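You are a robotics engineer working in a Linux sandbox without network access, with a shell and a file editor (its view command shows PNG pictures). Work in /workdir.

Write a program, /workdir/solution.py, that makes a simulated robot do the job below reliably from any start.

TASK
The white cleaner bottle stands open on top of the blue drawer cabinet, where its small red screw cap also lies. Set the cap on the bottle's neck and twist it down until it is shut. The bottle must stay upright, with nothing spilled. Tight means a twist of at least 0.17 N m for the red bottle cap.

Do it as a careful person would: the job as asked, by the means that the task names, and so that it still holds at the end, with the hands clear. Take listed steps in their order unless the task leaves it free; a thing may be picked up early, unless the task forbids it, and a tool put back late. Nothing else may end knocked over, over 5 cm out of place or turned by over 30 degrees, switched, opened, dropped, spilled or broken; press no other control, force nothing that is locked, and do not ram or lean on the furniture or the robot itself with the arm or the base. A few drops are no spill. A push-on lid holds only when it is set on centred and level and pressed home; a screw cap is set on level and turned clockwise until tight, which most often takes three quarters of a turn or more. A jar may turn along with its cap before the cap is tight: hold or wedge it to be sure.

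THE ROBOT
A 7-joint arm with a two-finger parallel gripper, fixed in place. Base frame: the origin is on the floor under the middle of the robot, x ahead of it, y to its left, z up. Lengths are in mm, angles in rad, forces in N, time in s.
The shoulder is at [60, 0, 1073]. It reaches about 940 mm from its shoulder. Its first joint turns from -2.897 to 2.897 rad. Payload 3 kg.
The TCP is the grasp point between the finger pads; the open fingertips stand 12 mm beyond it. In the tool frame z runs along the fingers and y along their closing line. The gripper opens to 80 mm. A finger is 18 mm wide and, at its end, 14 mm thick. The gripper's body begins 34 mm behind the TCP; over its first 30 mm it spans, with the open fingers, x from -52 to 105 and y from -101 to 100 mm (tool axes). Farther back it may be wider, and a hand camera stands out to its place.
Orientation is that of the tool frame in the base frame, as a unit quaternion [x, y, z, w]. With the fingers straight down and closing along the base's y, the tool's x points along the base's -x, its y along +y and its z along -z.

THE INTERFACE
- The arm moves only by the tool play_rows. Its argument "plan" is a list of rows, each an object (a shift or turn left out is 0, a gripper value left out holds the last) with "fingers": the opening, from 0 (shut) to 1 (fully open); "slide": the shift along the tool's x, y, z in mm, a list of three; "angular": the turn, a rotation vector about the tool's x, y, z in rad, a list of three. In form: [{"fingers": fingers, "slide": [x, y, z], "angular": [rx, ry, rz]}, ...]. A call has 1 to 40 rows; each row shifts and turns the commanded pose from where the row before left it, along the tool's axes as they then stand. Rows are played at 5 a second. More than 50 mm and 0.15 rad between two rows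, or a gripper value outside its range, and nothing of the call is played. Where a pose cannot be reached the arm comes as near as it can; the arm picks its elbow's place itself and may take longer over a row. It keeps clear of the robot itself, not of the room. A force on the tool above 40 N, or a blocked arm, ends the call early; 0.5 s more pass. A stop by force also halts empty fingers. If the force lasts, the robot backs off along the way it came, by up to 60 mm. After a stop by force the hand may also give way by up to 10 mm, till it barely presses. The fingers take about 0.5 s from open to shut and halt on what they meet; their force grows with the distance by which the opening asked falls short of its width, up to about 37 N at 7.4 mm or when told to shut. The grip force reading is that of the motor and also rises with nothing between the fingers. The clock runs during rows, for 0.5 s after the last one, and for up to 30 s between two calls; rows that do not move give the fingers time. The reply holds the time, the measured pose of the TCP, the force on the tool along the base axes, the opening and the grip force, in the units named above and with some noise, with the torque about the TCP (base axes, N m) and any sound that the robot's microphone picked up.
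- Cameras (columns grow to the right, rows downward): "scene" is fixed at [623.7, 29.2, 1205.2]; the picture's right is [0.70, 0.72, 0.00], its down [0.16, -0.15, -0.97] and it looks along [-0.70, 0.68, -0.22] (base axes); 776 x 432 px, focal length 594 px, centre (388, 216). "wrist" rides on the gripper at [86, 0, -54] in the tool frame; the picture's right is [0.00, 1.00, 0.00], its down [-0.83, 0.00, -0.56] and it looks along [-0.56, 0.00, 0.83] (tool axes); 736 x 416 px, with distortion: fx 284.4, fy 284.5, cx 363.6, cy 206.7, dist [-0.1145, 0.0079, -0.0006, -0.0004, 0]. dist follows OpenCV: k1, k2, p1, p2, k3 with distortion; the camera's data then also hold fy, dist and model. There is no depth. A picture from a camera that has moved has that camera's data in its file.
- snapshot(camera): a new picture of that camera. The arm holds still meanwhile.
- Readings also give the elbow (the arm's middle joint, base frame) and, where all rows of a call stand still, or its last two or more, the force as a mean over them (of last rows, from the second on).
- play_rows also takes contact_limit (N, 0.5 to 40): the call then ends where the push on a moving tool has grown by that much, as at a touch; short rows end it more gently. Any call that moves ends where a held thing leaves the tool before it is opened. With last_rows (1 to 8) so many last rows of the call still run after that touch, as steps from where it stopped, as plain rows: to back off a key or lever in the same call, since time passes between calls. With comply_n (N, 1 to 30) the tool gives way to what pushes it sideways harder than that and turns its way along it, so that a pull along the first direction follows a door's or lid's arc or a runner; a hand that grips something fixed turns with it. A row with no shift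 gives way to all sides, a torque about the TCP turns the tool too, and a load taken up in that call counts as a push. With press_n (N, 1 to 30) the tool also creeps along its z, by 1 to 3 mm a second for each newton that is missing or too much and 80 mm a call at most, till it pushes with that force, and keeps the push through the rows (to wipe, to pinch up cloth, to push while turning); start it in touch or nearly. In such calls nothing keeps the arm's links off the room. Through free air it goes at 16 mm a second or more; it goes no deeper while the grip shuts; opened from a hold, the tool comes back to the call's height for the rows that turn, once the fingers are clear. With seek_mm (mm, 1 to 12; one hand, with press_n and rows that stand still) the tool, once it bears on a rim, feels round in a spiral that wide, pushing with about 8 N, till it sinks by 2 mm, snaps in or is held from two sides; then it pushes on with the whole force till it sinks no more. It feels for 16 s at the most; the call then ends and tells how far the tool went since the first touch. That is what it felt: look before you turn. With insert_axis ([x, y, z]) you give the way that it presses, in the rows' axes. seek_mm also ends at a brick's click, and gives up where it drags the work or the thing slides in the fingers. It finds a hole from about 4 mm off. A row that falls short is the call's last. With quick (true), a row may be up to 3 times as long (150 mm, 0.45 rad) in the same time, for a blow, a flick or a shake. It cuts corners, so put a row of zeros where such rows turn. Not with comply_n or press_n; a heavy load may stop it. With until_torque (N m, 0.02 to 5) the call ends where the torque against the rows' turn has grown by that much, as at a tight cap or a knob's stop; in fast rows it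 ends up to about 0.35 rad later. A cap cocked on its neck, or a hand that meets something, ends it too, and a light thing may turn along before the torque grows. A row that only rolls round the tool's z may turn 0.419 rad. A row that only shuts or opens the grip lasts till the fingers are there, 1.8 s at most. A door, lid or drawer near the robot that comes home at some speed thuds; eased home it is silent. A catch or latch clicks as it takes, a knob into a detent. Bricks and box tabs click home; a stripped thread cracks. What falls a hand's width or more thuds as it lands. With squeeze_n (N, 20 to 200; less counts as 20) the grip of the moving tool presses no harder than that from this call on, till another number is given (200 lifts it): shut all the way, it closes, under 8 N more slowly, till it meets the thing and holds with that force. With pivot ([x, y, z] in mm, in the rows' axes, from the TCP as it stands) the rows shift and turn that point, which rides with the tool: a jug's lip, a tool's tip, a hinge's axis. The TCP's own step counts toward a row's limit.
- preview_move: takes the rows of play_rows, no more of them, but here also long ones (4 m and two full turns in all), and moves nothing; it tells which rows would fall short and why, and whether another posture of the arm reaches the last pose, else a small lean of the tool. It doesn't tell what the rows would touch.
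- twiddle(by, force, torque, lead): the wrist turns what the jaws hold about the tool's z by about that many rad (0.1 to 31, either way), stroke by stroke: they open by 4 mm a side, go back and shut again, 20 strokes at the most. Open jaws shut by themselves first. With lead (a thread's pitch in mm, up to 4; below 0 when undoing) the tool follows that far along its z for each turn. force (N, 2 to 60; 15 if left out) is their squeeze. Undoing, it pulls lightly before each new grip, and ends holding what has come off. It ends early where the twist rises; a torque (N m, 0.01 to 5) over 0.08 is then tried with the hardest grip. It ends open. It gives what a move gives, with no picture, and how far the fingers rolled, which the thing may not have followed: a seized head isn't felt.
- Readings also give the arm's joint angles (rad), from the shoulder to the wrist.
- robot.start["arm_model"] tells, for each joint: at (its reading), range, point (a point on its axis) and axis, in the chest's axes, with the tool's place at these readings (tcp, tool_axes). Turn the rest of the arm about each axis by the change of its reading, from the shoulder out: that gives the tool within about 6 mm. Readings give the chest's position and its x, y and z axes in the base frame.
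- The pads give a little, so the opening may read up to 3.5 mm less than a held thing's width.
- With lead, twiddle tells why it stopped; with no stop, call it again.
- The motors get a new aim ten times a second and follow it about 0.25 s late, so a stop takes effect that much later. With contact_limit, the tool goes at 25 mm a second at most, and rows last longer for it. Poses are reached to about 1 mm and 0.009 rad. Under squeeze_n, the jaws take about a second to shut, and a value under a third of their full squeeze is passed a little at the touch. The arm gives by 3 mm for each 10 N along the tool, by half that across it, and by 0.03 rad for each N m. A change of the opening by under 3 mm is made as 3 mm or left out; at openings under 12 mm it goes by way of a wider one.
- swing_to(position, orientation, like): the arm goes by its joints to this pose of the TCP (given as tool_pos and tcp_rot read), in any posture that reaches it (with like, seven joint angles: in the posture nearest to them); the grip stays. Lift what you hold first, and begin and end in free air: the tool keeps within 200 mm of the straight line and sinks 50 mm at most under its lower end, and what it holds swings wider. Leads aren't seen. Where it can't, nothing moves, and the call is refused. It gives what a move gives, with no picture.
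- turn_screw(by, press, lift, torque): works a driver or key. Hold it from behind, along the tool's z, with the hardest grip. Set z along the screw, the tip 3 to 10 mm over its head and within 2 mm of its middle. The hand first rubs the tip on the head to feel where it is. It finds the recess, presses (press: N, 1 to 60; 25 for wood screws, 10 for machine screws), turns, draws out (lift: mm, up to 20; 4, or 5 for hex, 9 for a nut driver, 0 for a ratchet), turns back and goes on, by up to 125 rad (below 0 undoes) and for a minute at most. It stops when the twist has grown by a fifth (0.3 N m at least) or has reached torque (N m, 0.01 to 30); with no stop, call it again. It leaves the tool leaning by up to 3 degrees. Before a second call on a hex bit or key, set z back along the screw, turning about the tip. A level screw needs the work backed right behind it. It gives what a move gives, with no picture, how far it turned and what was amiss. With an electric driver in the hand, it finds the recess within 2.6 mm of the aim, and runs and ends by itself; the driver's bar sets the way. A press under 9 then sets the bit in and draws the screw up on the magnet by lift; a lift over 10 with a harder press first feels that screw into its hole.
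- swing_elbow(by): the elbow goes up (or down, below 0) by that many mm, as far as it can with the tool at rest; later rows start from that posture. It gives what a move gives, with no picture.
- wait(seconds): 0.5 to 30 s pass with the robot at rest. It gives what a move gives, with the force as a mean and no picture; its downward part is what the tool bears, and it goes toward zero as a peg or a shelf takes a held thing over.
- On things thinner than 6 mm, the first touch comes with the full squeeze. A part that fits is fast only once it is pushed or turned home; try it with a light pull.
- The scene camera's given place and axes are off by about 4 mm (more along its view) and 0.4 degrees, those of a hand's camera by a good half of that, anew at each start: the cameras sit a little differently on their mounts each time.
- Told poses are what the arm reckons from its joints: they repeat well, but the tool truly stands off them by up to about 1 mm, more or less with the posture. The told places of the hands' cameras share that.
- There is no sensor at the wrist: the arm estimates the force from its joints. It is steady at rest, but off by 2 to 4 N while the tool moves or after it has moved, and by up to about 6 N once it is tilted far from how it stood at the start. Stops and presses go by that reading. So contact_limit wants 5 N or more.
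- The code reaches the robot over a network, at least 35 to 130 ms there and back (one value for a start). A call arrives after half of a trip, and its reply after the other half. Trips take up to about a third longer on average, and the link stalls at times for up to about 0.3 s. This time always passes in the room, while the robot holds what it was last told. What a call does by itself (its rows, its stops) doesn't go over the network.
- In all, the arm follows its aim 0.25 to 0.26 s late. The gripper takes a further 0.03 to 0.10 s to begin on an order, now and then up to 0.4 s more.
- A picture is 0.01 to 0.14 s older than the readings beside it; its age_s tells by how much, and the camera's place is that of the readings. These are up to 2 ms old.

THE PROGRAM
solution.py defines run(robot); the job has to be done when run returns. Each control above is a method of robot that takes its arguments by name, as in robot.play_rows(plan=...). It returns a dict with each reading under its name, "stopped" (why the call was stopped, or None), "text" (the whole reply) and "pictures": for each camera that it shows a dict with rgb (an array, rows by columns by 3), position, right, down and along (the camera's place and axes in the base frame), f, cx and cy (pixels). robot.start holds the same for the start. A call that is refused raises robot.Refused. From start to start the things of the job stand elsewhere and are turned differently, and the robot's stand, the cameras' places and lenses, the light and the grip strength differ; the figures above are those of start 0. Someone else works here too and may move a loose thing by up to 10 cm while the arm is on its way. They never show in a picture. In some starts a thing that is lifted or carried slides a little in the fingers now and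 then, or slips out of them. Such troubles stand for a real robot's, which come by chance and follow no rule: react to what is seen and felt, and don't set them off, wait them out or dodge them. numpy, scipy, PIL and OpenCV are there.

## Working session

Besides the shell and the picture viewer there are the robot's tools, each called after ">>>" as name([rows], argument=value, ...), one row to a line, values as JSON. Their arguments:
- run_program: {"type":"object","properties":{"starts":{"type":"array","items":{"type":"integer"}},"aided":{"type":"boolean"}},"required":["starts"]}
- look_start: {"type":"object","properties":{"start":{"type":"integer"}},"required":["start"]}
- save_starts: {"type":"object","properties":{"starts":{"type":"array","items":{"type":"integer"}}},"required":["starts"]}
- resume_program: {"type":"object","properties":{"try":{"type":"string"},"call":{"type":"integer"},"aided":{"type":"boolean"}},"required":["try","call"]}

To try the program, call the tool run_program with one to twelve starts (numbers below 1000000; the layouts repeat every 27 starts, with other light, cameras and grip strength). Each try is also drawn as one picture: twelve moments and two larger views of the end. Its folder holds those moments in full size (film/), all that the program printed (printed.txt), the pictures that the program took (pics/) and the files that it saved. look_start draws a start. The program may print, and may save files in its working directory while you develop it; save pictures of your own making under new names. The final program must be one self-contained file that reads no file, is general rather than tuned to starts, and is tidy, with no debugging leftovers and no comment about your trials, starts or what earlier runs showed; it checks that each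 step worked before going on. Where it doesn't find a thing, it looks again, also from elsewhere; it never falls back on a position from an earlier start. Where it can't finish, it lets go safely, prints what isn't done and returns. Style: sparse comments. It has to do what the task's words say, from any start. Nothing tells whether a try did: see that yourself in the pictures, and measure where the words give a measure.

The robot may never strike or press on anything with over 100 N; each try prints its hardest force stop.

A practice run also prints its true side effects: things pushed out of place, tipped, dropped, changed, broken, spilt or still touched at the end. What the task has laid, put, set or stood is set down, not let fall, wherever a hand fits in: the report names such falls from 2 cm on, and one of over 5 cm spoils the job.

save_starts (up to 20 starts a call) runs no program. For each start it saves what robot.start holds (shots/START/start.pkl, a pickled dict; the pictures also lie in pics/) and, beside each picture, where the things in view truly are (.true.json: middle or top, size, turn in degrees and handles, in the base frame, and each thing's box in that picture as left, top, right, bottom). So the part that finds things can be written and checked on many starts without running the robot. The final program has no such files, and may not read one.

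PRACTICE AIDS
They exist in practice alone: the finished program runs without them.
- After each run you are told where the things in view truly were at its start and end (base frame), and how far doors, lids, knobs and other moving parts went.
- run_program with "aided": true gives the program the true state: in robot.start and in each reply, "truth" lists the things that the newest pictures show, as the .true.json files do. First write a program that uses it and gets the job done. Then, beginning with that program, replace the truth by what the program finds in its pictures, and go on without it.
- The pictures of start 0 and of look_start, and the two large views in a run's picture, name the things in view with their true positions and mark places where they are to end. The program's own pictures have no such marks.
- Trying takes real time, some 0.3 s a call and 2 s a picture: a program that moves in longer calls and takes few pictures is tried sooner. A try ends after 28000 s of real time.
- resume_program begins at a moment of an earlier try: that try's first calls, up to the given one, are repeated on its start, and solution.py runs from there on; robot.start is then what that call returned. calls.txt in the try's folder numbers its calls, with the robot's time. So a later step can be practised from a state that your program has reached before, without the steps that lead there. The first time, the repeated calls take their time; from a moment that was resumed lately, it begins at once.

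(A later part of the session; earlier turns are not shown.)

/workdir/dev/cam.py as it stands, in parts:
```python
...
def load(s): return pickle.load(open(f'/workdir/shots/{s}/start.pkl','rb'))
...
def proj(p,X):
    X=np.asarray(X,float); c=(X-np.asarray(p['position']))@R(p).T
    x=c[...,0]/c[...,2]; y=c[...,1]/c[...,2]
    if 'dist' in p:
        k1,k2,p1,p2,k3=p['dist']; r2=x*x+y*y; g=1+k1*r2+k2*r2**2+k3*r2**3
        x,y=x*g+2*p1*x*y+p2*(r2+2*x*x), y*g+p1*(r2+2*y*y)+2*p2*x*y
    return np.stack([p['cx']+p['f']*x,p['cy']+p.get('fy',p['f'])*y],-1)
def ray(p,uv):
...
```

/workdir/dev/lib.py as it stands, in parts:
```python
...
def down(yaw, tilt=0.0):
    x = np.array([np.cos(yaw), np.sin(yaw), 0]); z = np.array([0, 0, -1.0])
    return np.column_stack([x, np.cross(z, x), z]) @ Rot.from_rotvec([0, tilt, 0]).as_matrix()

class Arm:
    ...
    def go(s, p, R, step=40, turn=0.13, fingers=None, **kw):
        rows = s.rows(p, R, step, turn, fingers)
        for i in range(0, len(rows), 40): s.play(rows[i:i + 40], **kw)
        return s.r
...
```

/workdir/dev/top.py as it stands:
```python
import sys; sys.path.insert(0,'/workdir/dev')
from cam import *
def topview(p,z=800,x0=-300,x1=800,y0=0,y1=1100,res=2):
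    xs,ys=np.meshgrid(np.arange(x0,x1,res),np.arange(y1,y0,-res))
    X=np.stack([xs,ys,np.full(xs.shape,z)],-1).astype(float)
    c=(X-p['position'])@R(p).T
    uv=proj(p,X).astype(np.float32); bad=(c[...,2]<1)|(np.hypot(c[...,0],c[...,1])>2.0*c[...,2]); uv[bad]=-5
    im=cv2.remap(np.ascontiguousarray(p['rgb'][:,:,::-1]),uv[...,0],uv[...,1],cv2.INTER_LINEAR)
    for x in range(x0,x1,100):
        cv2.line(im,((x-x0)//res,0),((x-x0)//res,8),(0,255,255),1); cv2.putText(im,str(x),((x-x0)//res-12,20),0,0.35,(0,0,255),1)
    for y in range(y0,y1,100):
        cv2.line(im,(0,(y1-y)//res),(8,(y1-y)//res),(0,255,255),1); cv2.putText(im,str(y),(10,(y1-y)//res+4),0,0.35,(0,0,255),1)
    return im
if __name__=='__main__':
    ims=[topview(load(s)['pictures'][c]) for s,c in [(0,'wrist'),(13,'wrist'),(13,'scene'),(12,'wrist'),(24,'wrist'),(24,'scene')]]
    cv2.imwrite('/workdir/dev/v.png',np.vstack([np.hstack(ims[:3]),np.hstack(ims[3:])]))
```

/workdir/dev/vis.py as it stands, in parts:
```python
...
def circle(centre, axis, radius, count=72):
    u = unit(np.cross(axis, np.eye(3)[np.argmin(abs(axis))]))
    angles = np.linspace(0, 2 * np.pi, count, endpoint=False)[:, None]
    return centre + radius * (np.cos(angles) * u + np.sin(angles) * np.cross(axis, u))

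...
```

View /workdir/dev/v.png

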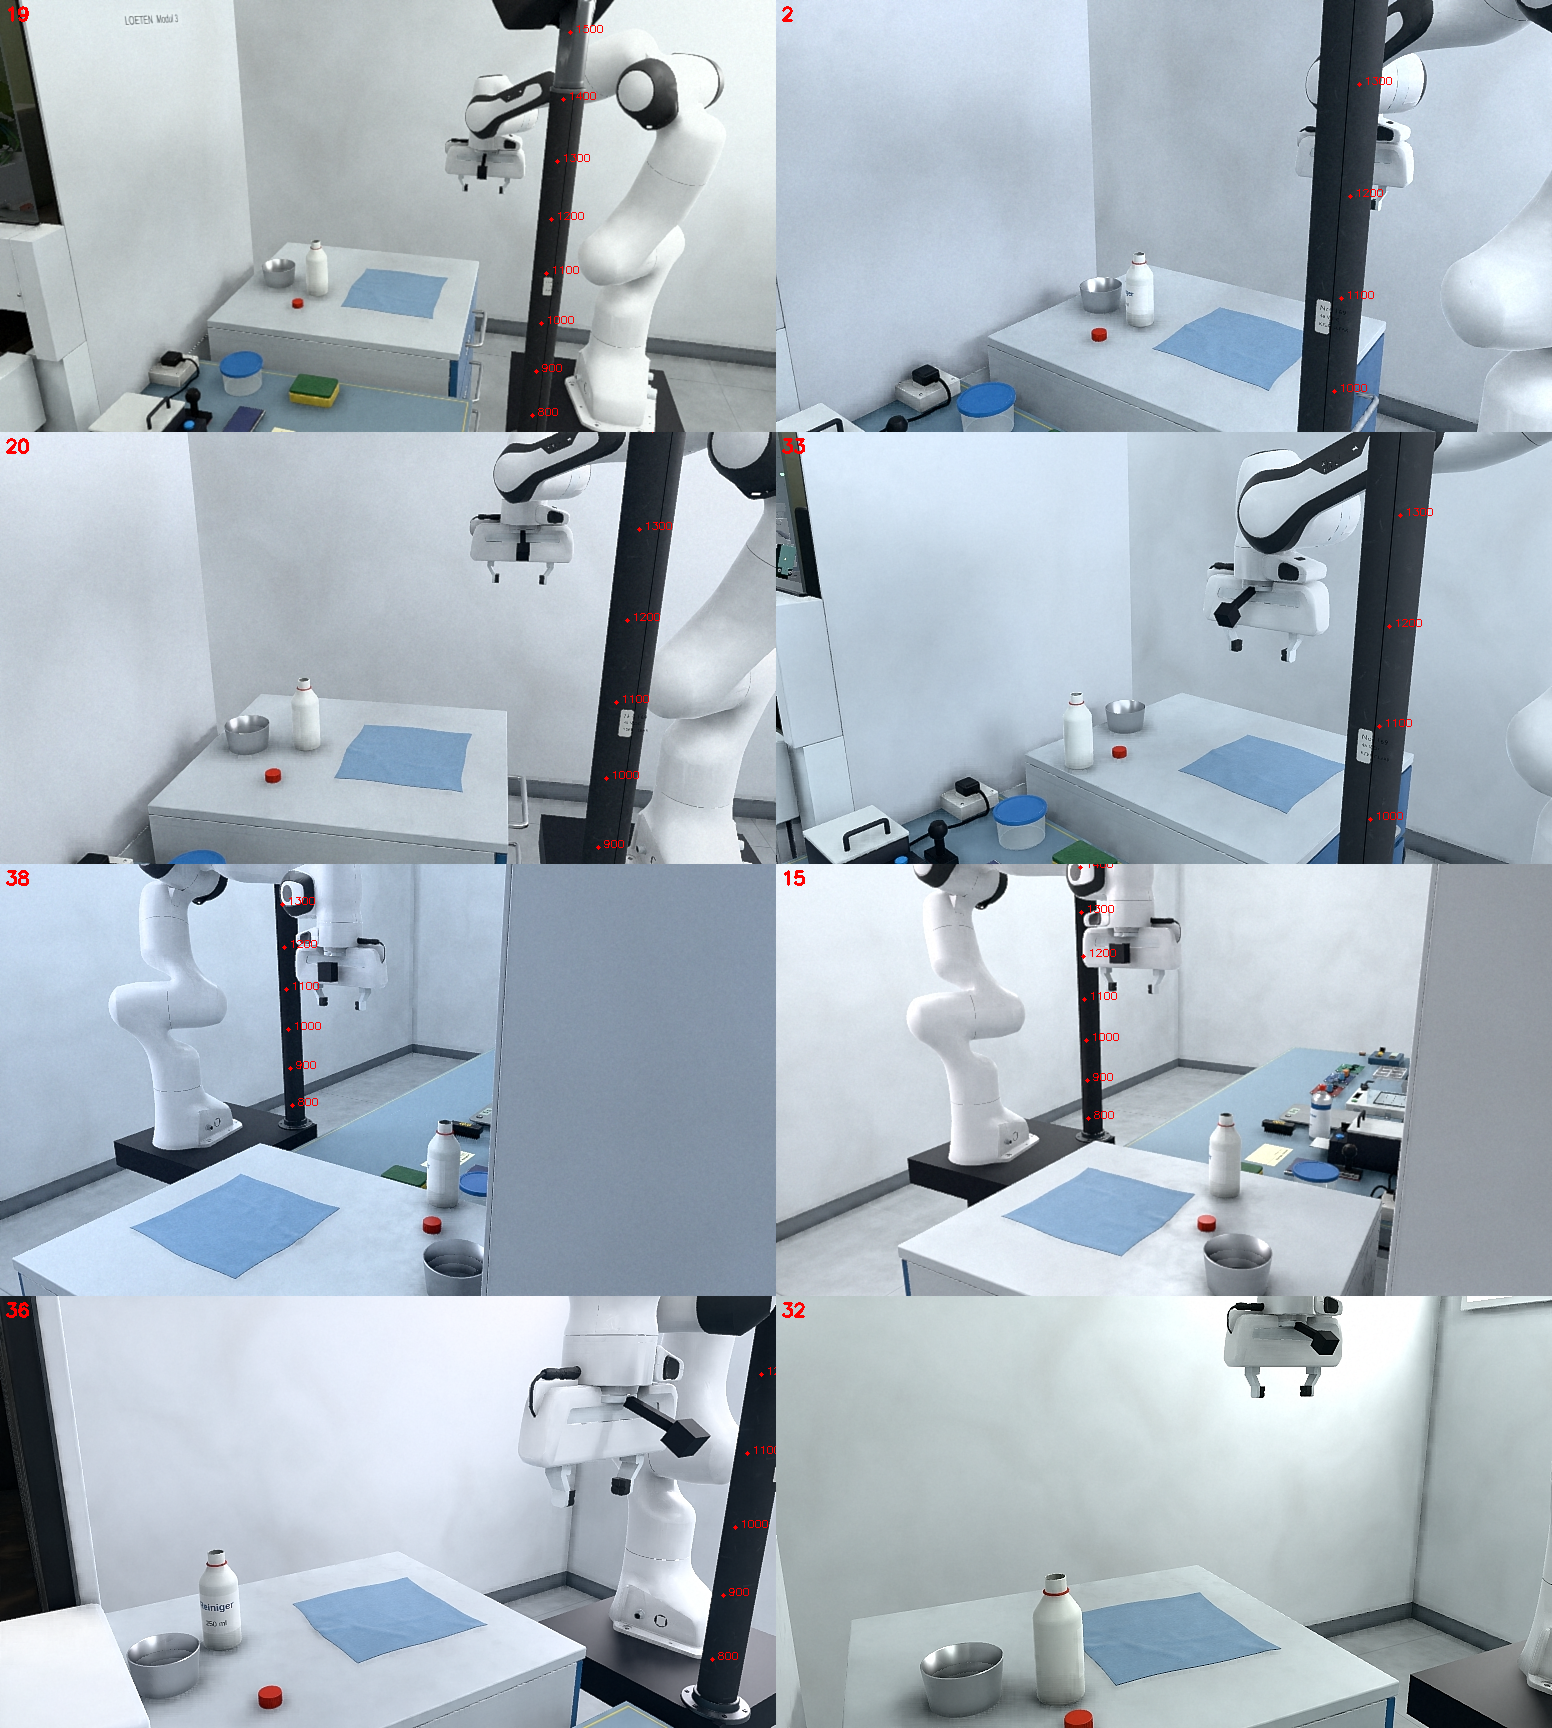

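```bash
cd /workdir; cat > dev/e9.py <<'E'
def chain(p, R, way):
    rows = []
    for p1, R1 in way:
        rows.append({'slide': (R.T @ (np.asarray(p1) - p)).tolist(), 'angular': Rot.from_matrix(R.T @ R1).as_rotvec().tolist()})
        p, R = np.asarray(p1), R1
    return rows
def run(robot):
    a = Arm(robot)
    M = np.array([-150, 170.0])
    a0 = np.arctan2(*(a.p[:2] - M)[::-1])
    for yaw in (np.pi, 4.0):
      for Z in (1200, 1270, 1340):
        for rho in (160, 200):
            way = [(np.r_[M + rho * np.array([np.cos(t), np.sin(t)]), Z], down(yaw)) for t in np.radians(np.arange(135, 391, 22.5))]
            way.append((np.array([120, 380, 1200]), down(np.pi)))
            print(round(yaw, 1), Z, rho, robot.preview_move(plan=chain(a.p, a.R, way))['text'][:170])
E
cat dev/lib.py dev/vis.py dev/e9.py > solution.py
```

```text
(no output)
```

>>> run_program(starts=[6], aided=true)

```text
start 6: the program ran to its end; ended at 1 s after 12 calls; force stops 0; side effects: none; picture: runs/014_start6/film.png
truly, at the start (base frame, mm): cleaner bottle middle [18.0, 820.0, 874.0], turned 132.0 degrees
truly, at the end (base frame, mm): cleaner bottle middle [18.0, 820.0, 874.0], turned 132.0 degrees
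3.1 1200 160 would fall short: row 12 (row 12: the arm would meet the robot's body; short by 9.0 mm and 0.0 rad; another posture of the arm reaches the last pose)
3.1 1200 200 every row is in reach
3.1 1270 160 would fall short: row 1, 2, 3, 4, 5, 6, 7, 8, 9, 10, 11, 12, 13 (row 1: the arm would meet the robot's body; short by 68.0 mm and 0.0 rad; another posture of the arm reac
3.1 1270 200 would fall short: row 1, 2, 3, 4, 5, 6, 7, 8, 9, 10, 11, 12, 13 (row 1: the arm would meet the robot's body; short by 64.0 mm and 0.0 rad; another posture of the arm reac
3.1 1340 160 would fall short: row 1, 2, 3, 4, 5, 6, 7, 8, 9, 10, 11, 12, 13 (row 1: the arm would meet the robot's body; short by 133.0 mm and 0.0 rad; another posture of the arm rea
3.1 1340 200 would fall short: row 1, 2, 3, 4, 5, 6, 7, 8, 9, 10, 11, 12, 13 (row 1: the arm would meet the robot's body; short by 136.0 mm and 0.0 rad; another posture of the arm rea
4.0 1200 160 every row is in reach
4.0 1200 200 every row is in reach
4.0 1270 160 would fall short: row 1, 2, 3, 4, 5, 6, 7, 8, 9, 10, 11, 12, 13 (row 1: the arm would meet the robot's body; short by 67.0 mm and 0.297 rad; another posture of the arm re
4.0 1270 200 would fall short: row 1, 2, 3, 4, 5, 6, 7, 8, 9, 10, 11, 12, 13 (row 1: the arm would meet the robot's body; short by 66.0 mm and 0.279 rad; another posture of the arm re
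4.0 1340 160 would fall short: row 1, 2, 3, 4, 5, 6, 7, 8, 9, 10, 11, 12, 13 (row 1: the arm would meet the robot's body; short by 133.0 mm and 0.471 rad; another posture of the arm r
4.0 1340 200 would fall short: row 1, 2, 3, 4, 5, 6, 7, 8, 9, 10, 11, 12, 13 (row 1: the arm would meet the robot's body; short by 138.0 mm and 0.471 rad; another posture of the arm r
```

```bash
cd /workdir; cat > dev/e9.py <<'E'
def run(robot):
    a = Arm(robot)
    def q(tag): print(tag, a.r['t'], a.r['tool_pos'], a.r['joint angles'], a.r['elbow'], a.r['wrist_force'], a.r['stopped'], [l[:120] for l in a.r['text'].split('\n') if 'reach' in l])
    M = np.array([-150, 170.0])
    for t in np.radians(np.arange(135, 391, 22.5)):
        a.go(np.r_[M + 190 * np.array([np.cos(t), np.sin(t)]), 1190], down(3.5)); q(round(np.degrees(t)))
    a.go([120, 380, 1200], down(3.5)); q('end')
    a.r = robot.swing_elbow(by=200); q('elbow')
    a.go([120, 700, 1050], down(3.5)); q('end')
E
cat dev/lib.py dev/vis.py dev/e9.py > solution.py
```

```text
(no output)
```

>>> run_program(starts=[6,26,28], aided=true)

```text
start 6: the program ran to its end; ended at 18 s after 15 calls; force stops 0; side effects: none; picture: runs/015_start6/film.png
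truly, at the start (base frame, mm): cleaner bottle middle [18.0, 820.0, 874.0], turned 132.0 degrees
truly, at the end (base frame, mm): cleaner bottle middle [18.0, 820.0, 874.0], turned 132.0 degrees; red bottle cap middle [100.0, 789.0, 808.0], turned 0.0 degrees; steel dish middle [220.0, 889.0, 825.0], turned 0.0 degrees; blue wiping cloth middle [242.0, 532.0, 801.0], its own corners [[116.0, 410.0, 801.0], [355.0, 405.0, 802.0], [362.0, 647.0, 801.0], [123.0, 651.0, 801.0]], 100% lying open; tub lid middle [-140.0, 800.0, 776.0], turned 0.0 degrees; sponge middle [-140.0, 630.0, 736.0]; parts tub middle [-140.0, 800.0, 749.0], turned 0.0 degrees
truly, parts that move: top cabinet drawer slides from 0 (shut) to 420 (open) mm: 0 at the start, 0 to 0 on the way, 0 at the end
135 1.5 [-284.8, 303.5, 1190.1] [1.107, -0.726, 0.977, 2.068, 0.581, 1.539, 1.566] [-79.9, -126.0, 1340.2] [0.3, 0.9, 0.9] None []
158 2.5 [-324.8, 243.5, 1190.2] [1.203, -0.808, 0.984, 2.073, 0.646, 1.588, 1.662] [-74.9, -158.9, 1324.0] [0.0, 0.9, 1.2] None []
180 3.5 [-340.4, 169.1, 1189.5] [1.346, -0.925, 0.944, 2.122, 0.707, 1.655, 1.749] [-54.9, -202.9, 1302.0] [-0.5, 0.2, 2.1] None []
202 4.5 [-324.9, 97.6, 1190.3] [1.506, -1.066, 0.866, 2.208, 0.744, 1.738, 1.824] [-19.0, -246.0, 1272.0] [0.0, 1.2, 1.9] None []
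225 5.5 [-284.5, 35.7, 1189.8] [1.669, -1.222, 0.768, 2.318, 0.747, 1.836, 1.866] [29.9, -281.1, 1236.9] [-0.9, 0.0, 1.8] None []
248 6.5 [-222.3, -5.5, 1190.8] [1.806, -1.386, 0.646, 2.433, 0.695, 1.95, 1.883] [82.1, -302.0, 1195.9] [-1.1, 0.7, 0.7] None []
270 7.6 [-151.0, -20.1, 1190.2] [1.911, -1.52, 0.508, 2.534, 0.572, 2.051, 1.873] [126.1, -306.8, 1160.9] [-2.1, 0.4, 1.1] None []
292 8.6 [-77.5, -6.0, 1190.7] [1.972, -1.618, 0.33, 2.623, 0.389, 2.101, 1.799] [159.6, -304.1, 1136.0] [-0.7, -0.2, 0.9] None []
315 9.6 [-15.3, 35.6, 1190.3] [1.984, -1.611, 0.148, 2.674, 0.168, 2.08, 1.705] [177.1, -297.0, 1141.9] [0.2, -1.0, 0.9] None []
338 10.7 [25.4, 97.6, 1190.2] [1.972, -1.503, -0.016, 2.69, -0.019, 1.955, 1.602] [182.2, -285.0, 1176.9] [-0.2, -0.6, 0.5] None []
360 11.7 [39.8, 169.9, 1190.8] [1.967, -1.29, -0.124, 2.651, -0.122, 1.777, 1.545] [178.0, -255.0, 1239.0] [-1.0, -0.4, 2.1] None []
382 12.7 [26.2, 243.7, 1189.2] [1.988, -1.033, -0.166, 2.571, -0.145, 1.599, 1.545] [166.1, -205.0, 1305.2] [0.2, -1.1, 1.1] None []
end 14.4 [120.1, 379.5, 1201.0] [1.998, -0.627, -0.442, 2.269, -0.251, 1.457, 1.306] [144.1, -98.9, 1373.2] [-0.2, 0.5, 1.0] None []
elbow 15.5 [119.9, 379.2, 1200.8] [1.878, -0.6, -0.354, 2.274, -0.195, 1.44, 1.251] [122.0, -101.0, 1377.1] [-0.3, 0.3, 1.0] None ['out of reach, approached as far as the arm can: row 1']
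end 17.9 [118.2, 701.1, 1052.9] [1.799, 0.541, -0.412, 1.396, 0.218, 1.246, 1.012] [41.0, 229.0, 1305.0] [0.3, 1.1, 2.1] None []

start 26: the program ran to its end; ended at 17 s after 15 calls; force stops 0; side effects: none; picture: runs/015_start26/film.png
truly, at the start (base frame, mm): cleaner bottle middle [216.0, 797.0, 874.0], turned 1.0 degrees
truly, at the end (base frame, mm): cleaner bottle middle [216.0, 797.0, 874.0], turned 1.0 degrees; red bottle cap middle [199.0, 720.0, 808.0], turned 0.0 degrees; blue wiping cloth middle [242.0, 532.0, 801.0], its own corners [[116.0, 410.0, 801.0], [355.0, 405.0, 802.0], [362.0, 647.0, 801.0], [123.0, 651.0, 801.0]], 100% lying open; steel dish middle [319.0, 820.0, 825.0], turned 0.0 degrees; tub lid middle [-140.0, 800.0, 776.0], turned 0.0 degrees; parts tub middle [-140.0, 800.0, 749.0], turned 0.0 degrees; top cabinet drawer middle [240.0, 524.0, 670.0], slid to 0.0 (shut 0.0, open 420.0)
truly, parts that move: top cabinet drawer slides from 0 (shut) to 420 (open) mm: 0 at the start, 0 to 0 on the way, 0 at the end
135 1.1 [-284.0, 304.3, 1189.9] [1.075, -0.757, 0.986, 2.066, 0.604, 1.555, 1.543] [-88.2, -129.1, 1334.1] [-0.7, -0.2, -0.2] None []
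158 2.1 [-326.5, 242.1, 1190.1] [1.178, -0.838, 0.99, 2.07, 0.677, 1.607, 1.648] [-82.0, -162.2, 1317.8] [-0.7, 0.7, -1.6] None []
180 3.0 [-338.3, 171.1, 1190.7] [1.319, -0.949, 0.944, 2.117, 0.721, 1.674, 1.726] [-62.1, -205.2, 1295.8] [-1.5, 0.1, 0.0] None []
202 4.0 [-326.1, 96.8, 1189.6] [1.485, -1.089, 0.873, 2.204, 0.761, 1.754, 1.806] [-25.0, -248.9, 1266.8] [0.4, 1.2, 1.1] None []
225 4.9 [-283.6, 36.0, 1190.5] [1.648, -1.243, 0.768, 2.314, 0.757, 1.854, 1.854] [24.0, -282.9, 1231.1] [-0.6, -0.1, -0.5] None []
248 5.8 [-223.4, -5.3, 1189.8] [1.785, -1.4, 0.649, 2.431, 0.707, 1.963, 1.869] [75.1, -303.9, 1190.9] [-0.6, -0.5, -0.6] None []
270 6.8 [-149.7, -20.1, 1190.2] [1.878, -1.539, 0.503, 2.534, 0.581, 2.07, 1.838] [117.0, -311.1, 1155.0] [-0.5, 0.8, 1.2] None []
292 7.7 [-77.5, -5.0, 1190.6] [1.946, -1.621, 0.333, 2.62, 0.391, 2.112, 1.775] [152.0, -307.0, 1134.9] [0.0, -1.8, -1.0] None []
315 8.7 [-15.7, 35.6, 1189.8] [1.958, -1.62, 0.152, 2.676, 0.175, 2.08, 1.676] [169.1, -300.9, 1139.1] [-0.5, 1.7, -0.8] None []
338 9.6 [25.9, 96.6, 1190.7] [1.943, -1.503, -0.01, 2.688, -0.009, 1.96, 1.587] [172.9, -288.0, 1176.9] [0.7, 0.2, -0.5] None []
360 10.5 [40.8, 170.0, 1190.3] [1.939, -1.29, -0.113, 2.655, -0.113, 1.773, 1.524] [170.0, -258.9, 1239.9] [-0.5, 0.3, -0.2] None []
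382 11.5 [25.5, 242.8, 1190.7] [1.96, -1.037, -0.148, 2.573, -0.126, 1.595, 1.52] [158.9, -208.0, 1304.1] [0.6, -0.3, -0.1] None []
end 13.0 [120.5, 379.5, 1200.4] [1.962, -0.614, -0.415, 2.269, -0.236, 1.452, 1.285] [137.1, -99.1, 1375.2] [-0.9, -0.8, -0.7] None []
elbow 14.1 [120.1, 379.5, 1200.2] [1.778, -0.581, -0.279, 2.276, -0.155, 1.429, 1.206] [103.9, -99.8, 1381.0] [0.3, 0.1, -0.1] None ['out of reach, approached as far as the arm can: row 1']
end 16.6 [121.6, 700.0, 1050.1] [1.721, 0.525, -0.312, 1.407, 0.168, 1.236, 1.042] [51.0, 228.0, 1307.1] [-0.2, 0.4, -0.4] None []

start 28: the program ran to its end; ended at 18 s after 15 calls; force stops 0; side effects: none; picture: runs/015_start28/film.png
truly, at the start (base frame, mm): cleaner bottle middle [45.0, 755.0, 874.0], turned -135.0 degrees
truly, at the end (base frame, mm): cleaner bottle middle [45.0, 755.0, 874.0], turned -135.0 degrees; red bottle cap middle [153.0, 670.0, 808.0], turned 0.0 degrees; steel dish middle [273.0, 770.0, 825.0], turned 0.0 degrees; blue wiping cloth middle [242.0, 482.0, 801.0], its own corners [[116.0, 360.0, 801.0], [355.0, 355.0, 802.0], [362.0, 597.0, 801.0], [123.0, 601.0, 801.0]], 100% lying open; tub lid middle [-140.0, 750.0, 776.0], turned 0.0 degrees; parts tub middle [-140.0, 750.0, 749.0], turned 0.0 degrees; sponge middle [-140.0, 580.0, 736.0]; label printer plug middle [-140.0, 925.0, 753.0], turned 0.0 degrees
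135 1.2 [-283.9, 304.0, 1190.3] [1.288, -0.581, 0.892, 2.086, 0.442, 1.461, 1.677] [-38.0, -107.0, 1365.8] [1.1, 0.6, 0.3] None []
158 2.2 [-325.4, 242.6, 1189.5] [1.363, -0.665, 0.927, 2.093, 0.522, 1.496, 1.778] [-36.9, -139.0, 1352.0] [1.3, 0.8, -0.1] None []
180 3.3 [-340.4, 169.9, 1190.2] [1.491, -0.778, 0.904, 2.135, 0.585, 1.56, 1.859] [-19.9, -180.0, 1334.0] [1.1, 1.1, -1.0] None []
202 4.4 [-325.3, 97.7, 1190.1] [1.637, -0.939, 0.84, 2.222, 0.648, 1.644, 1.913] [14.0, -226.0, 1304.1] [0.4, 0.0, -0.4] None []
225 5.4 [-285.0, 36.2, 1190.0] [1.719, -1.176, 0.764, 2.321, 0.712, 1.796, 1.906] [43.2, -274.0, 1249.0] [0.4, 0.8, -1.1] None []
248 6.5 [-222.7, -5.4, 1189.7] [1.806, -1.389, 0.649, 2.433, 0.693, 1.95, 1.885] [81.0, -302.0, 1195.0] [0.5, 1.3, 0.5] None []
270 7.8 [-149.6, -20.9, 1190.1] [1.911, -1.527, 0.501, 2.538, 0.576, 2.056, 1.864] [127.0, -307.9, 1159.0] [0.3, 0.7, -0.3] None []
292 8.8 [-77.6, -5.6, 1190.3] [1.965, -1.623, 0.328, 2.625, 0.393, 2.101, 1.796] [158.0, -305.1, 1134.0] [0.4, 1.0, 0.3] None []
315 9.9 [-15.4, 35.3, 1190.6] [1.979, -1.616, 0.148, 2.674, 0.168, 2.079, 1.703] [176.1, -297.9, 1139.9] [2.1, 0.2, 0.2] None []
338 11.0 [25.6, 97.4, 1189.2] [1.967, -1.499, -0.017, 2.69, -0.017, 1.958, 1.597] [179.9, -285.0, 1178.0] [0.2, 0.9, -0.7] None []
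360 12.0 [40.6, 170.0, 1191.1] [1.962, -1.293, -0.12, 2.653, -0.124, 1.775, 1.55] [177.2, -256.1, 1239.1] [0.4, 1.8, -0.1] None []
382 13.1 [24.2, 243.2, 1189.8] [1.99, -1.035, -0.164, 2.571, -0.141, 1.599, 1.539] [166.2, -205.1, 1304.0] [0.7, 0.6, -0.3] None []
end 14.8 [120.8, 379.1, 1200.8] [1.991, -0.627, -0.438, 2.271, -0.251, 1.454, 1.297] [142.9, -100.0, 1372.9] [-0.2, 0.3, 0.1] None []
elbow 15.9 [120.9, 379.4, 1200.7] [1.869, -0.6, -0.349, 2.276, -0.195, 1.436, 1.243] [121.0, -101.1, 1378.2] [1.3, 1.9, -0.1] None ['out of reach, approached as far as the arm can: row 1']
end 18.3 [119.6, 699.2, 1050.5] [1.805, 0.538, -0.419, 1.408, 0.222, 1.241, 1.005] [40.1, 228.0, 1305.9] [1.5, 0.8, 0.5] None []
```

```bash
cd /workdir; python - <<'E'
import sys; sys.path.insert(0,'dev')
from cam import *
rows=[]
for s in ('011_start12','011_start24'):
    L=pickle.load(open(f'runs/{s}/log.pkl','rb'))
    ims=[]
    for tag,cam,p,pos,R,T in L:
        print(s,tag,cam,pos,np.round(p['position']))
        im=np.zeros((432,776,3),np.uint8); r=p['rgb'][:,:,::-1]; im[:r.shape[0],:r.shape[1]]=r; ims.append(im)
    rows+= [np.hstack(ims[:2]),np.hstack(ims[2:4])]
cv2.imwrite('dev/v.png',np.vstack(rows))
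E
```

```text
011_start12 over wrist [ 236.   336.6 1200. ] [ 158.  304. 1254.]
011_start12 over wrist [ 235.5  336.8 1199.8] [ 197.  261. 1254.]
011_start12 over wrist [ 235.7  336.9 1200.6] [ 255.  253. 1254.]
011_start12 over scene [ 235.7  336.9 1200.6] [ 354. 1150. 1176.]
011_start24 over wrist [ 193.5  355.9 1200.2] [ 121.  314. 1254.]
011_start24 over wrist [ 193.6  356.  1200. ] [ 164.  276. 1254.]
011_start24 over wrist [ 194.1  355.6 1199.9] [ 224.  275. 1254.]
011_start24 over scene [ 194.1  355.6 1199.9] [-449.  408. 1200.]
```

View /workdir/dev/v.png

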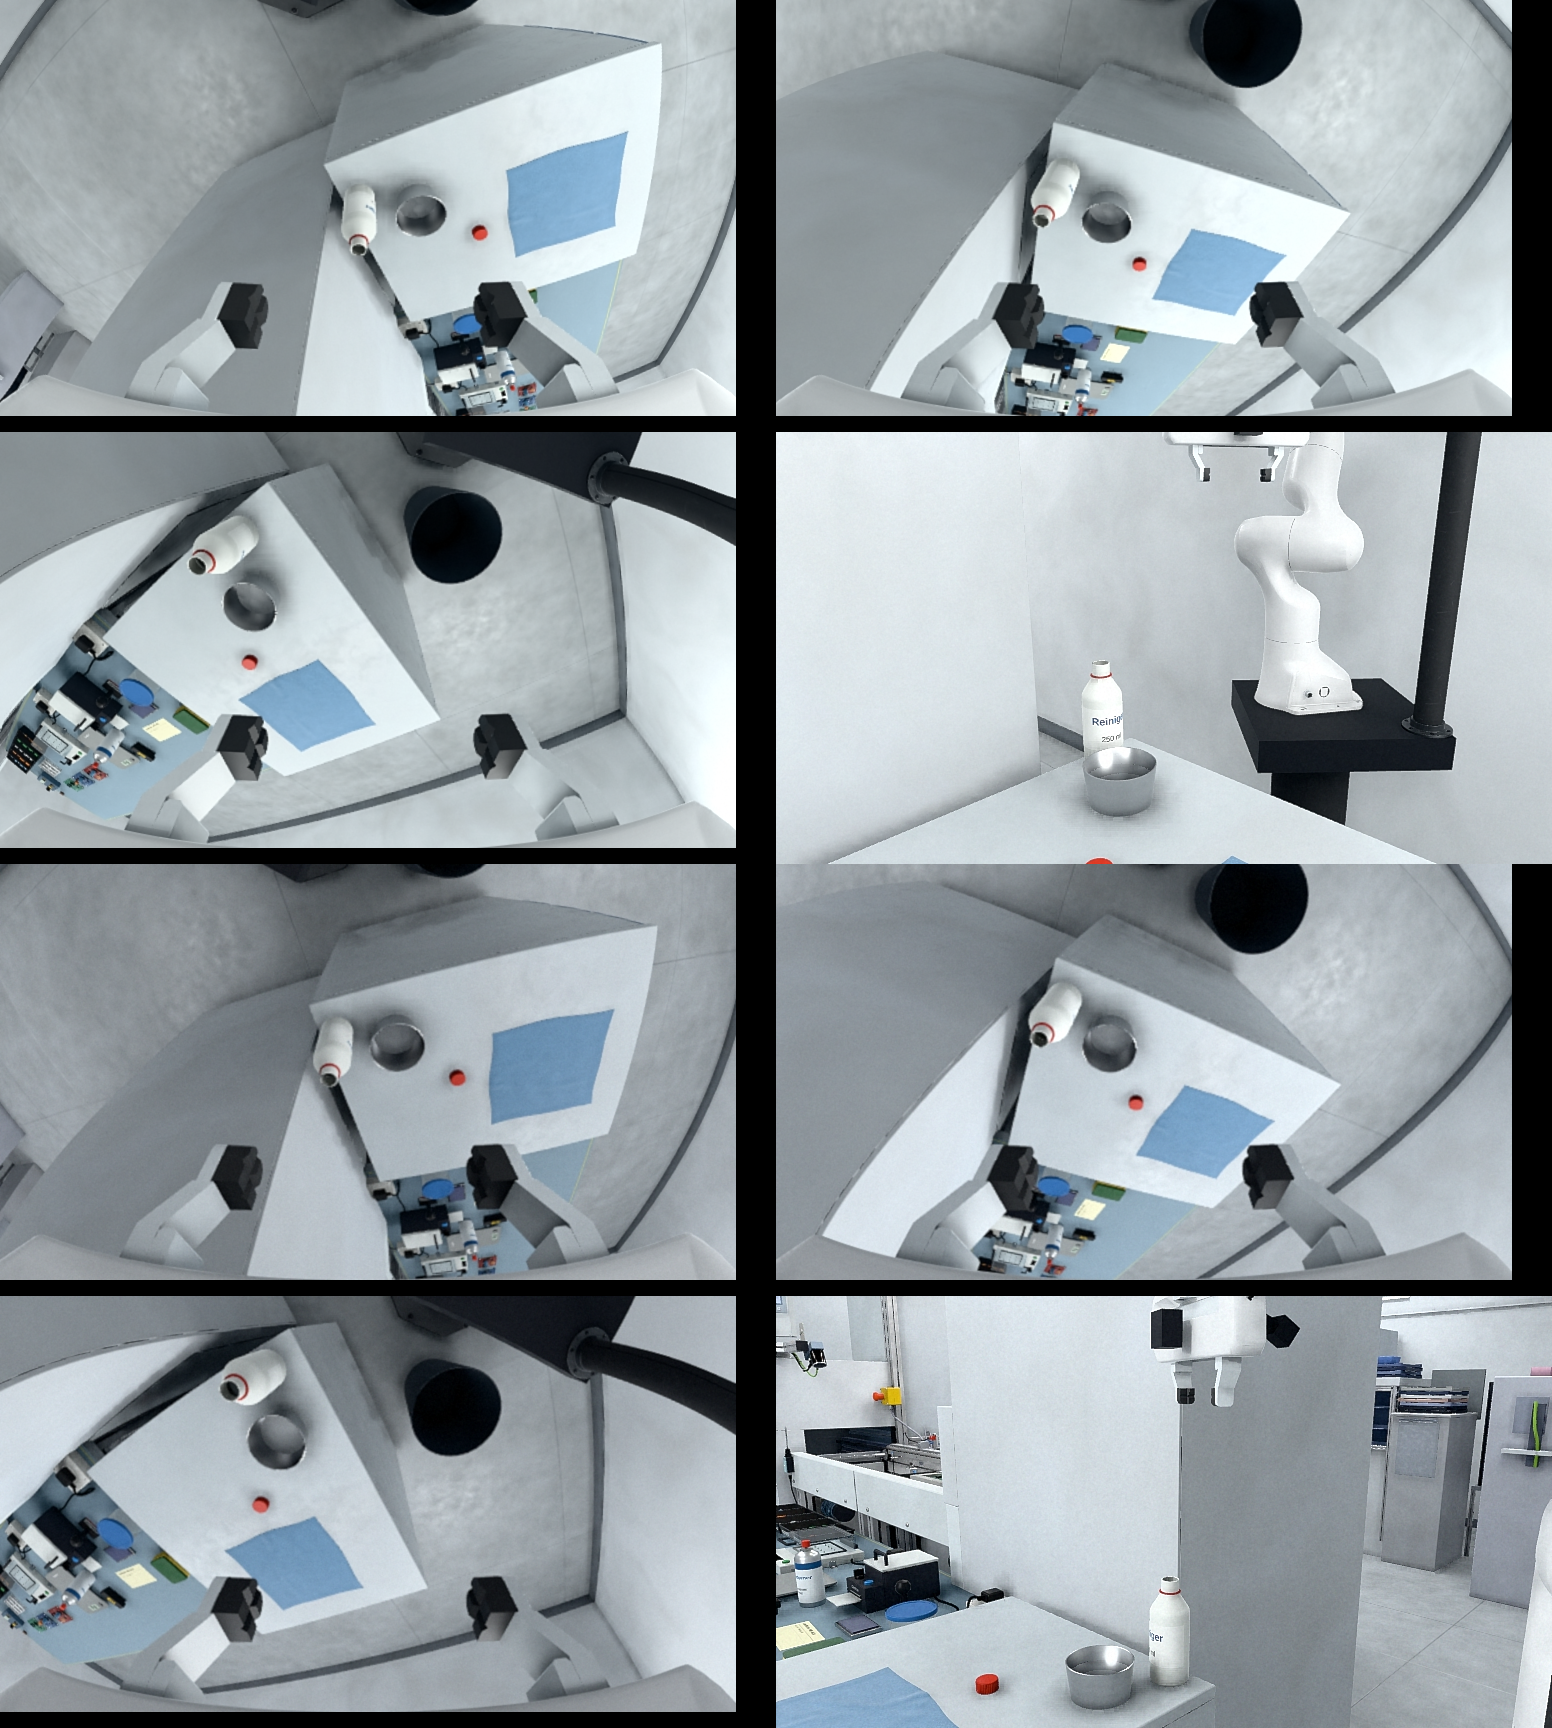

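```bash
cd /workdir; python - <<'E'
import sys; sys.path.insert(0,'dev')
from cam import *
from top import topview
ims=[]
for s in ('011_start12','011_start24'):
    L=pickle.load(open(f'runs/{s}/log.pkl','rb'))
    for tag,cam,p,pos,R,T in L[:2]:
        ims.append(topview(p,800,-200,800,100,1100,res=1.25) if False else topview(p,800,-300,800,100,1200,res=2))
    print([ (t['name'],t.get('centre'),t.get('corners')) for t in L[0][5] if t['name'] in('blue wiping cloth','cleaner bottle')])
cv2.imwrite('dev/v.png',np.vstack([np.hstack(ims[:2]),np.hstack(ims[2:])]))
def az(p,uv):
    d=ray(p,uv); return np.array(p['position'][:2]), d[:2]/np.linalg.norm(d[:2])
def tri(obs):
    A=[];b=[]
    for o,d in obs:
        n=np.array([-d[1],d[0]]); A.append(n); b.append(n@o)
    x=np.linalg.lstsq(np.array(A),np.array(b),rcond=None)[0]; return x,(np.array(A)@x-b).round(1)
L=pickle.load(open('runs/011_start12/log.pkl','rb'))
print(tri([az(L[0][2],(297,412)),az(L[0][2],(310,300)),az(L[1][2],(94,388)),az(L[3][2],(264,340))]))
L=pickle.load(open('runs/011_start24/log.pkl','rb'))
print(tri([az(L[0][2],(247,410)),az(L[1][2],(46,374)),az(L[3][2],(405,200))]))
E
```

```text
[('cleaner bottle', [425.0, 402.0, 874.0], None)]
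[('cleaner bottle', [337.0, 383.0, 874.0], None)]
(array([521.76144689, 369.34109742]), array([-3.3,  3.6, -0.3, -0.1]))
(array([420.33411302, 360.27327121]), array([-2.1,  1.3,  0.9]))
```

View /workdir/dev/v.png

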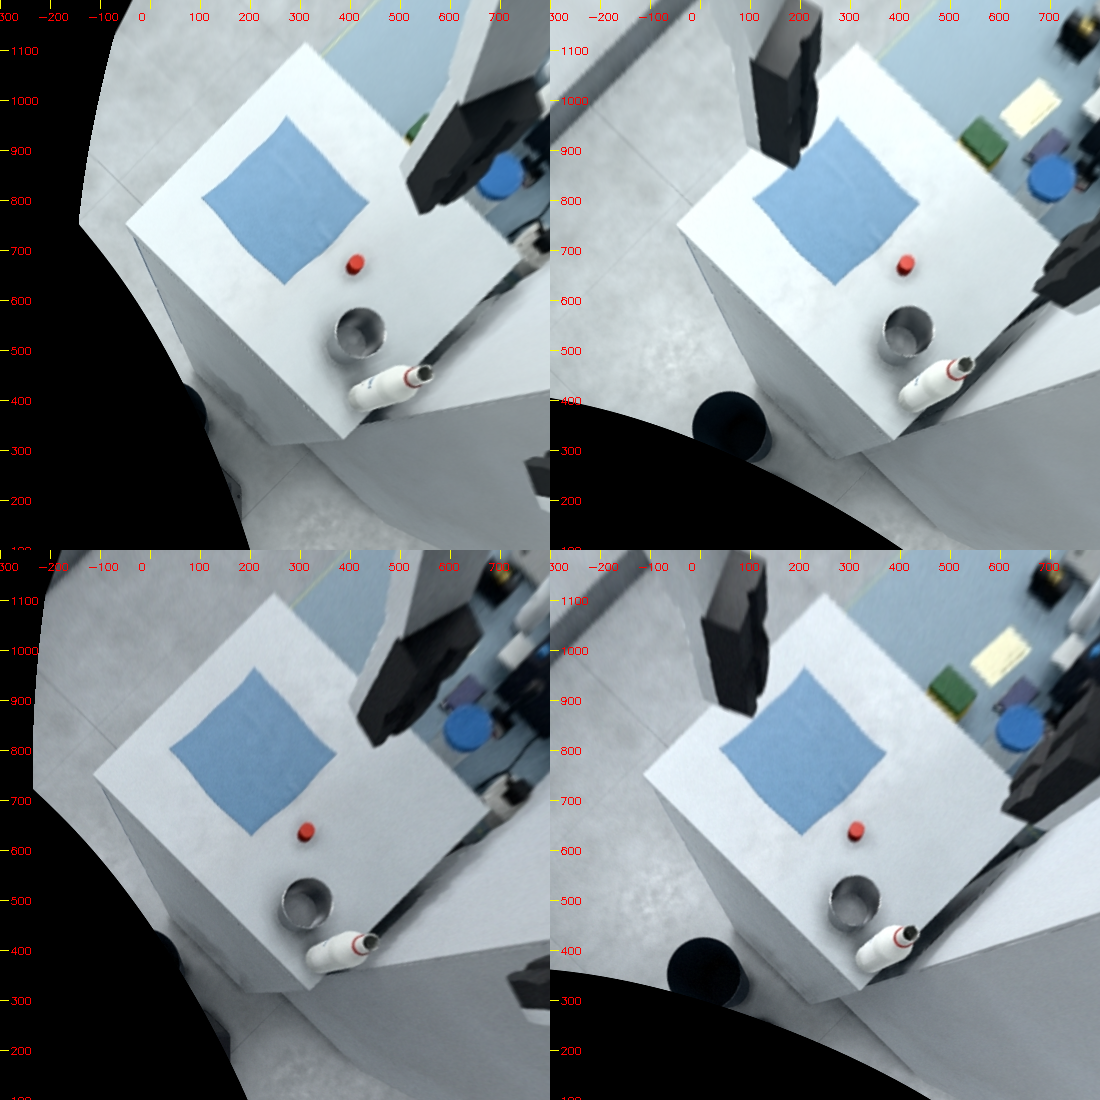

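```bash
cd /workdir; cat > dev/t2.py <<'E'
import sys; sys.path.insert(0,'/workdir/dev')
from cam import *
def enh(im):
    g=im.astype(np.float32); m=cv2.GaussianBlur(g,(0,0),12); return np.clip((g-m)*4+m*0.5+60,0,255).astype(np.uint8)
ims=[]
for s,corner in (('011_start12',(385,322)),('011_start24',(318,320))):
    L=pickle.load(open(f'/workdir/runs/{s}/log.pkl','rb'))
    ex=np.array([-.7071,-.7071]); ey=np.array([.7071,-.7071])
    c=np.array(corner)+ex*float(sys.argv[1])+ey*float(sys.argv[2]); print(c)
    for k in (0,1,3):
        p=L[k][2]; im=enh(np.ascontiguousarray(p['rgb'][:,:,::-1]))
        for z in range(0,1500,50):
            X=np.r_[c,z]; cc=(X-p['position'])@R(p).T
            if cc[2]>0 and np.hypot(*cc[:2])<1.8*cc[2]: cv2.circle(im,tuple(proj(p,X).round().astype(int).tolist()),1,(0,0,255),-1)
        for t in range(0,600,30):
            for X in (np.r_[c-ex*t,0],np.r_[c+ey*t,0]):
                cc=(X-p['position'])@R(p).T
                if cc[2]>0 and np.hypot(*cc[:2])<1.8*cc[2]: cv2.circle(im,tuple(proj(p,X).round().astype(int).tolist()),1,(0,200,0),-1)
        o=np.zeros((432,776,3),np.uint8); o[:im.shape[0],:im.shape[1]]=im; ims.append(o)
cv2.imwrite('/workdir/dev/v.png',np.vstack([np.hstack([ims[i],ims[i+3]]) for i in range(3)]))
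E
python dev/t2.py -110 50
```

```text
[498.136 364.426]
[431.136 362.426]
```

View /workdir/dev/v.png

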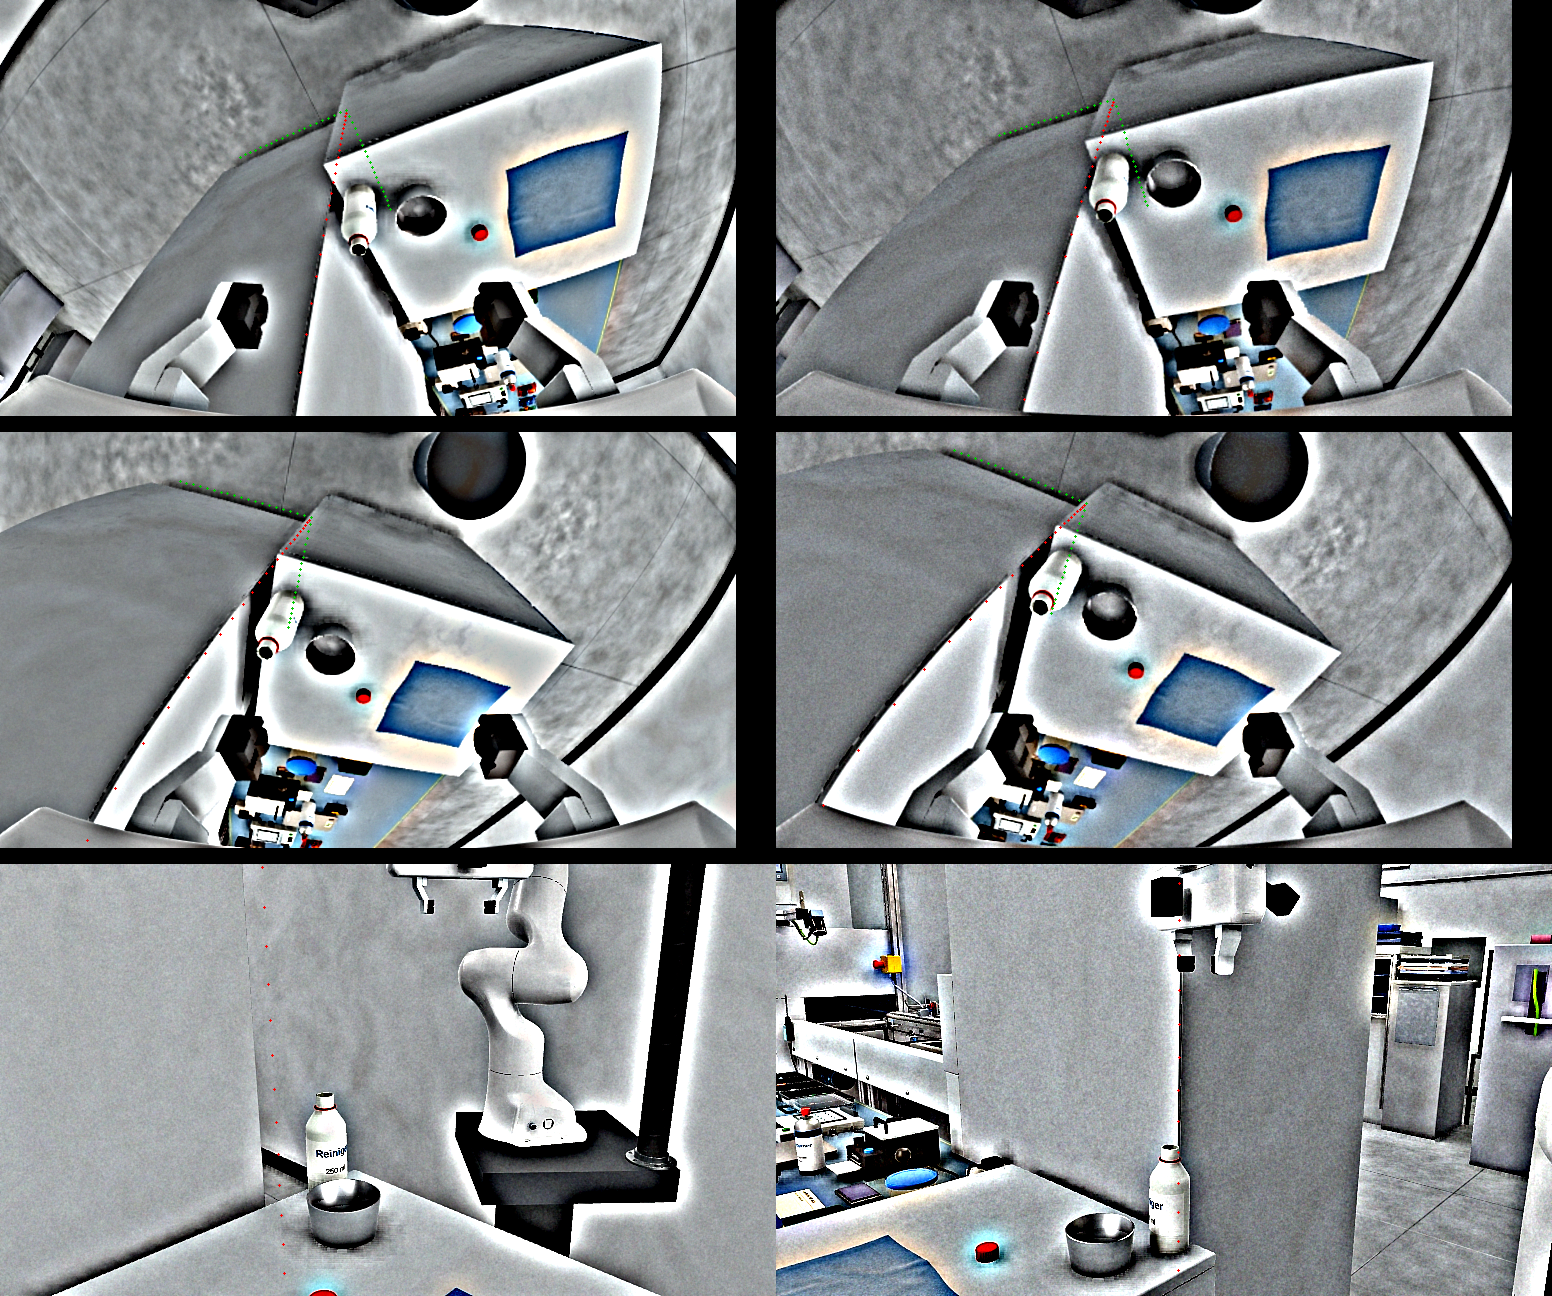

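```bash
cd /workdir; ls runs/011_start12/pics; cat runs/011_start12/pics/001_wrist.json | head -c 900; echo; cat dev/e6.py; python - <<'E'
import sys; sys.path.insert(0,'dev')
from cam import *
out=[]
for i in range(40):
    s=load(i); P=np.array(s['arm_model']['point'])[:,:2]
    e,w=P[3],P[4]; d=(w-e)/np.linalg.norm(w-e); m=np.array([-150,170])-e
    out.append((i,int(d[0]*m[1]-d[1]*m[0]),int(d@m)))
print(out)
E
```

```text
000_scene.json
000_scene.png
000_wrist.json
000_wrist.png
003_wrist.json
003_wrist.png
006_wrist.json
006_wrist.png
008_wrist.json
008_wrist.png
009_scene.json
009_scene.png

def tr(a):
    t = {x['name']: x for x in a.robot.snapshot(camera='wrist').get('truth')}
    b, c = t['cleaner bottle'], t['red bottle cap']
    return b['centre'], b['tilt'], c['centre'], c['tilt']
def run(robot):
    a = Arm(robot); a.r = robot.wait(seconds=0.5); y = np.radians(40); R0 = down(y)
    for dx, dy, tilt in [(5, 0, 0), (3.5, 0, 0), (2.5, 0, 0), (0, 3, 0), (1.5, 0, 0), (0, 0, 8), (0, 0, 4), (0, 0, 0)]:
        bot = np.array([*tr(a)[0][:2], 968]); R = down(y, np.radians(tilt))
        p = bot + R0 @ [dx, dy, 0] - (R - R0) @ [0, 0, 10]
        a.go(p, R); a.go(p, R)
        a.go(p - [0, 0, 22], R, step=2, contact_limit=5); print('---', dx, dy, tilt); a.show('touch'); print(tr(a))
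        a.play([{}] * 6, press_n=6); a.show('press'); print(tr(a))
        a.play([{'slide': [0, 0, -4]}] * 5); a.show('lift'); print(tr(a))
[(0, 130, 133), (1, 267, -14), (2, 269, 12), (3, 266, -11), (4, 101, 137), (5, 118, 73), (6, 8, 296), (7, 1, 288), (8, 119, 253), (9, -15, 281), (10, 200, 245), (11, 266, -20), (12, 250, -27), (13, 220, 131), (14, 268, -29), (15, 161, 211), (16, 121, 230), (17, 124, 276), (18, 128, 186), (19, 269, 3), (20, 261, -10), (21, 152, 224), (22, 265, 7), (23, 263, 0), (24, 225, -20), (25, 253, 35), (26, -26, 287), (27, 245, 142), (28, 12, 268), (29, 280, 50), (30, 258, 85), (31, 123, 178), (32, 265, 3), (33, 186, 173), (34, 112, 205), (35, 268, -52), (36, 108, 197), (37, 261, -36), (38, 122, 189), (39, 186, -182)]cat: runs/011_start12/pics/001_wrist.json: No such file or directory
```

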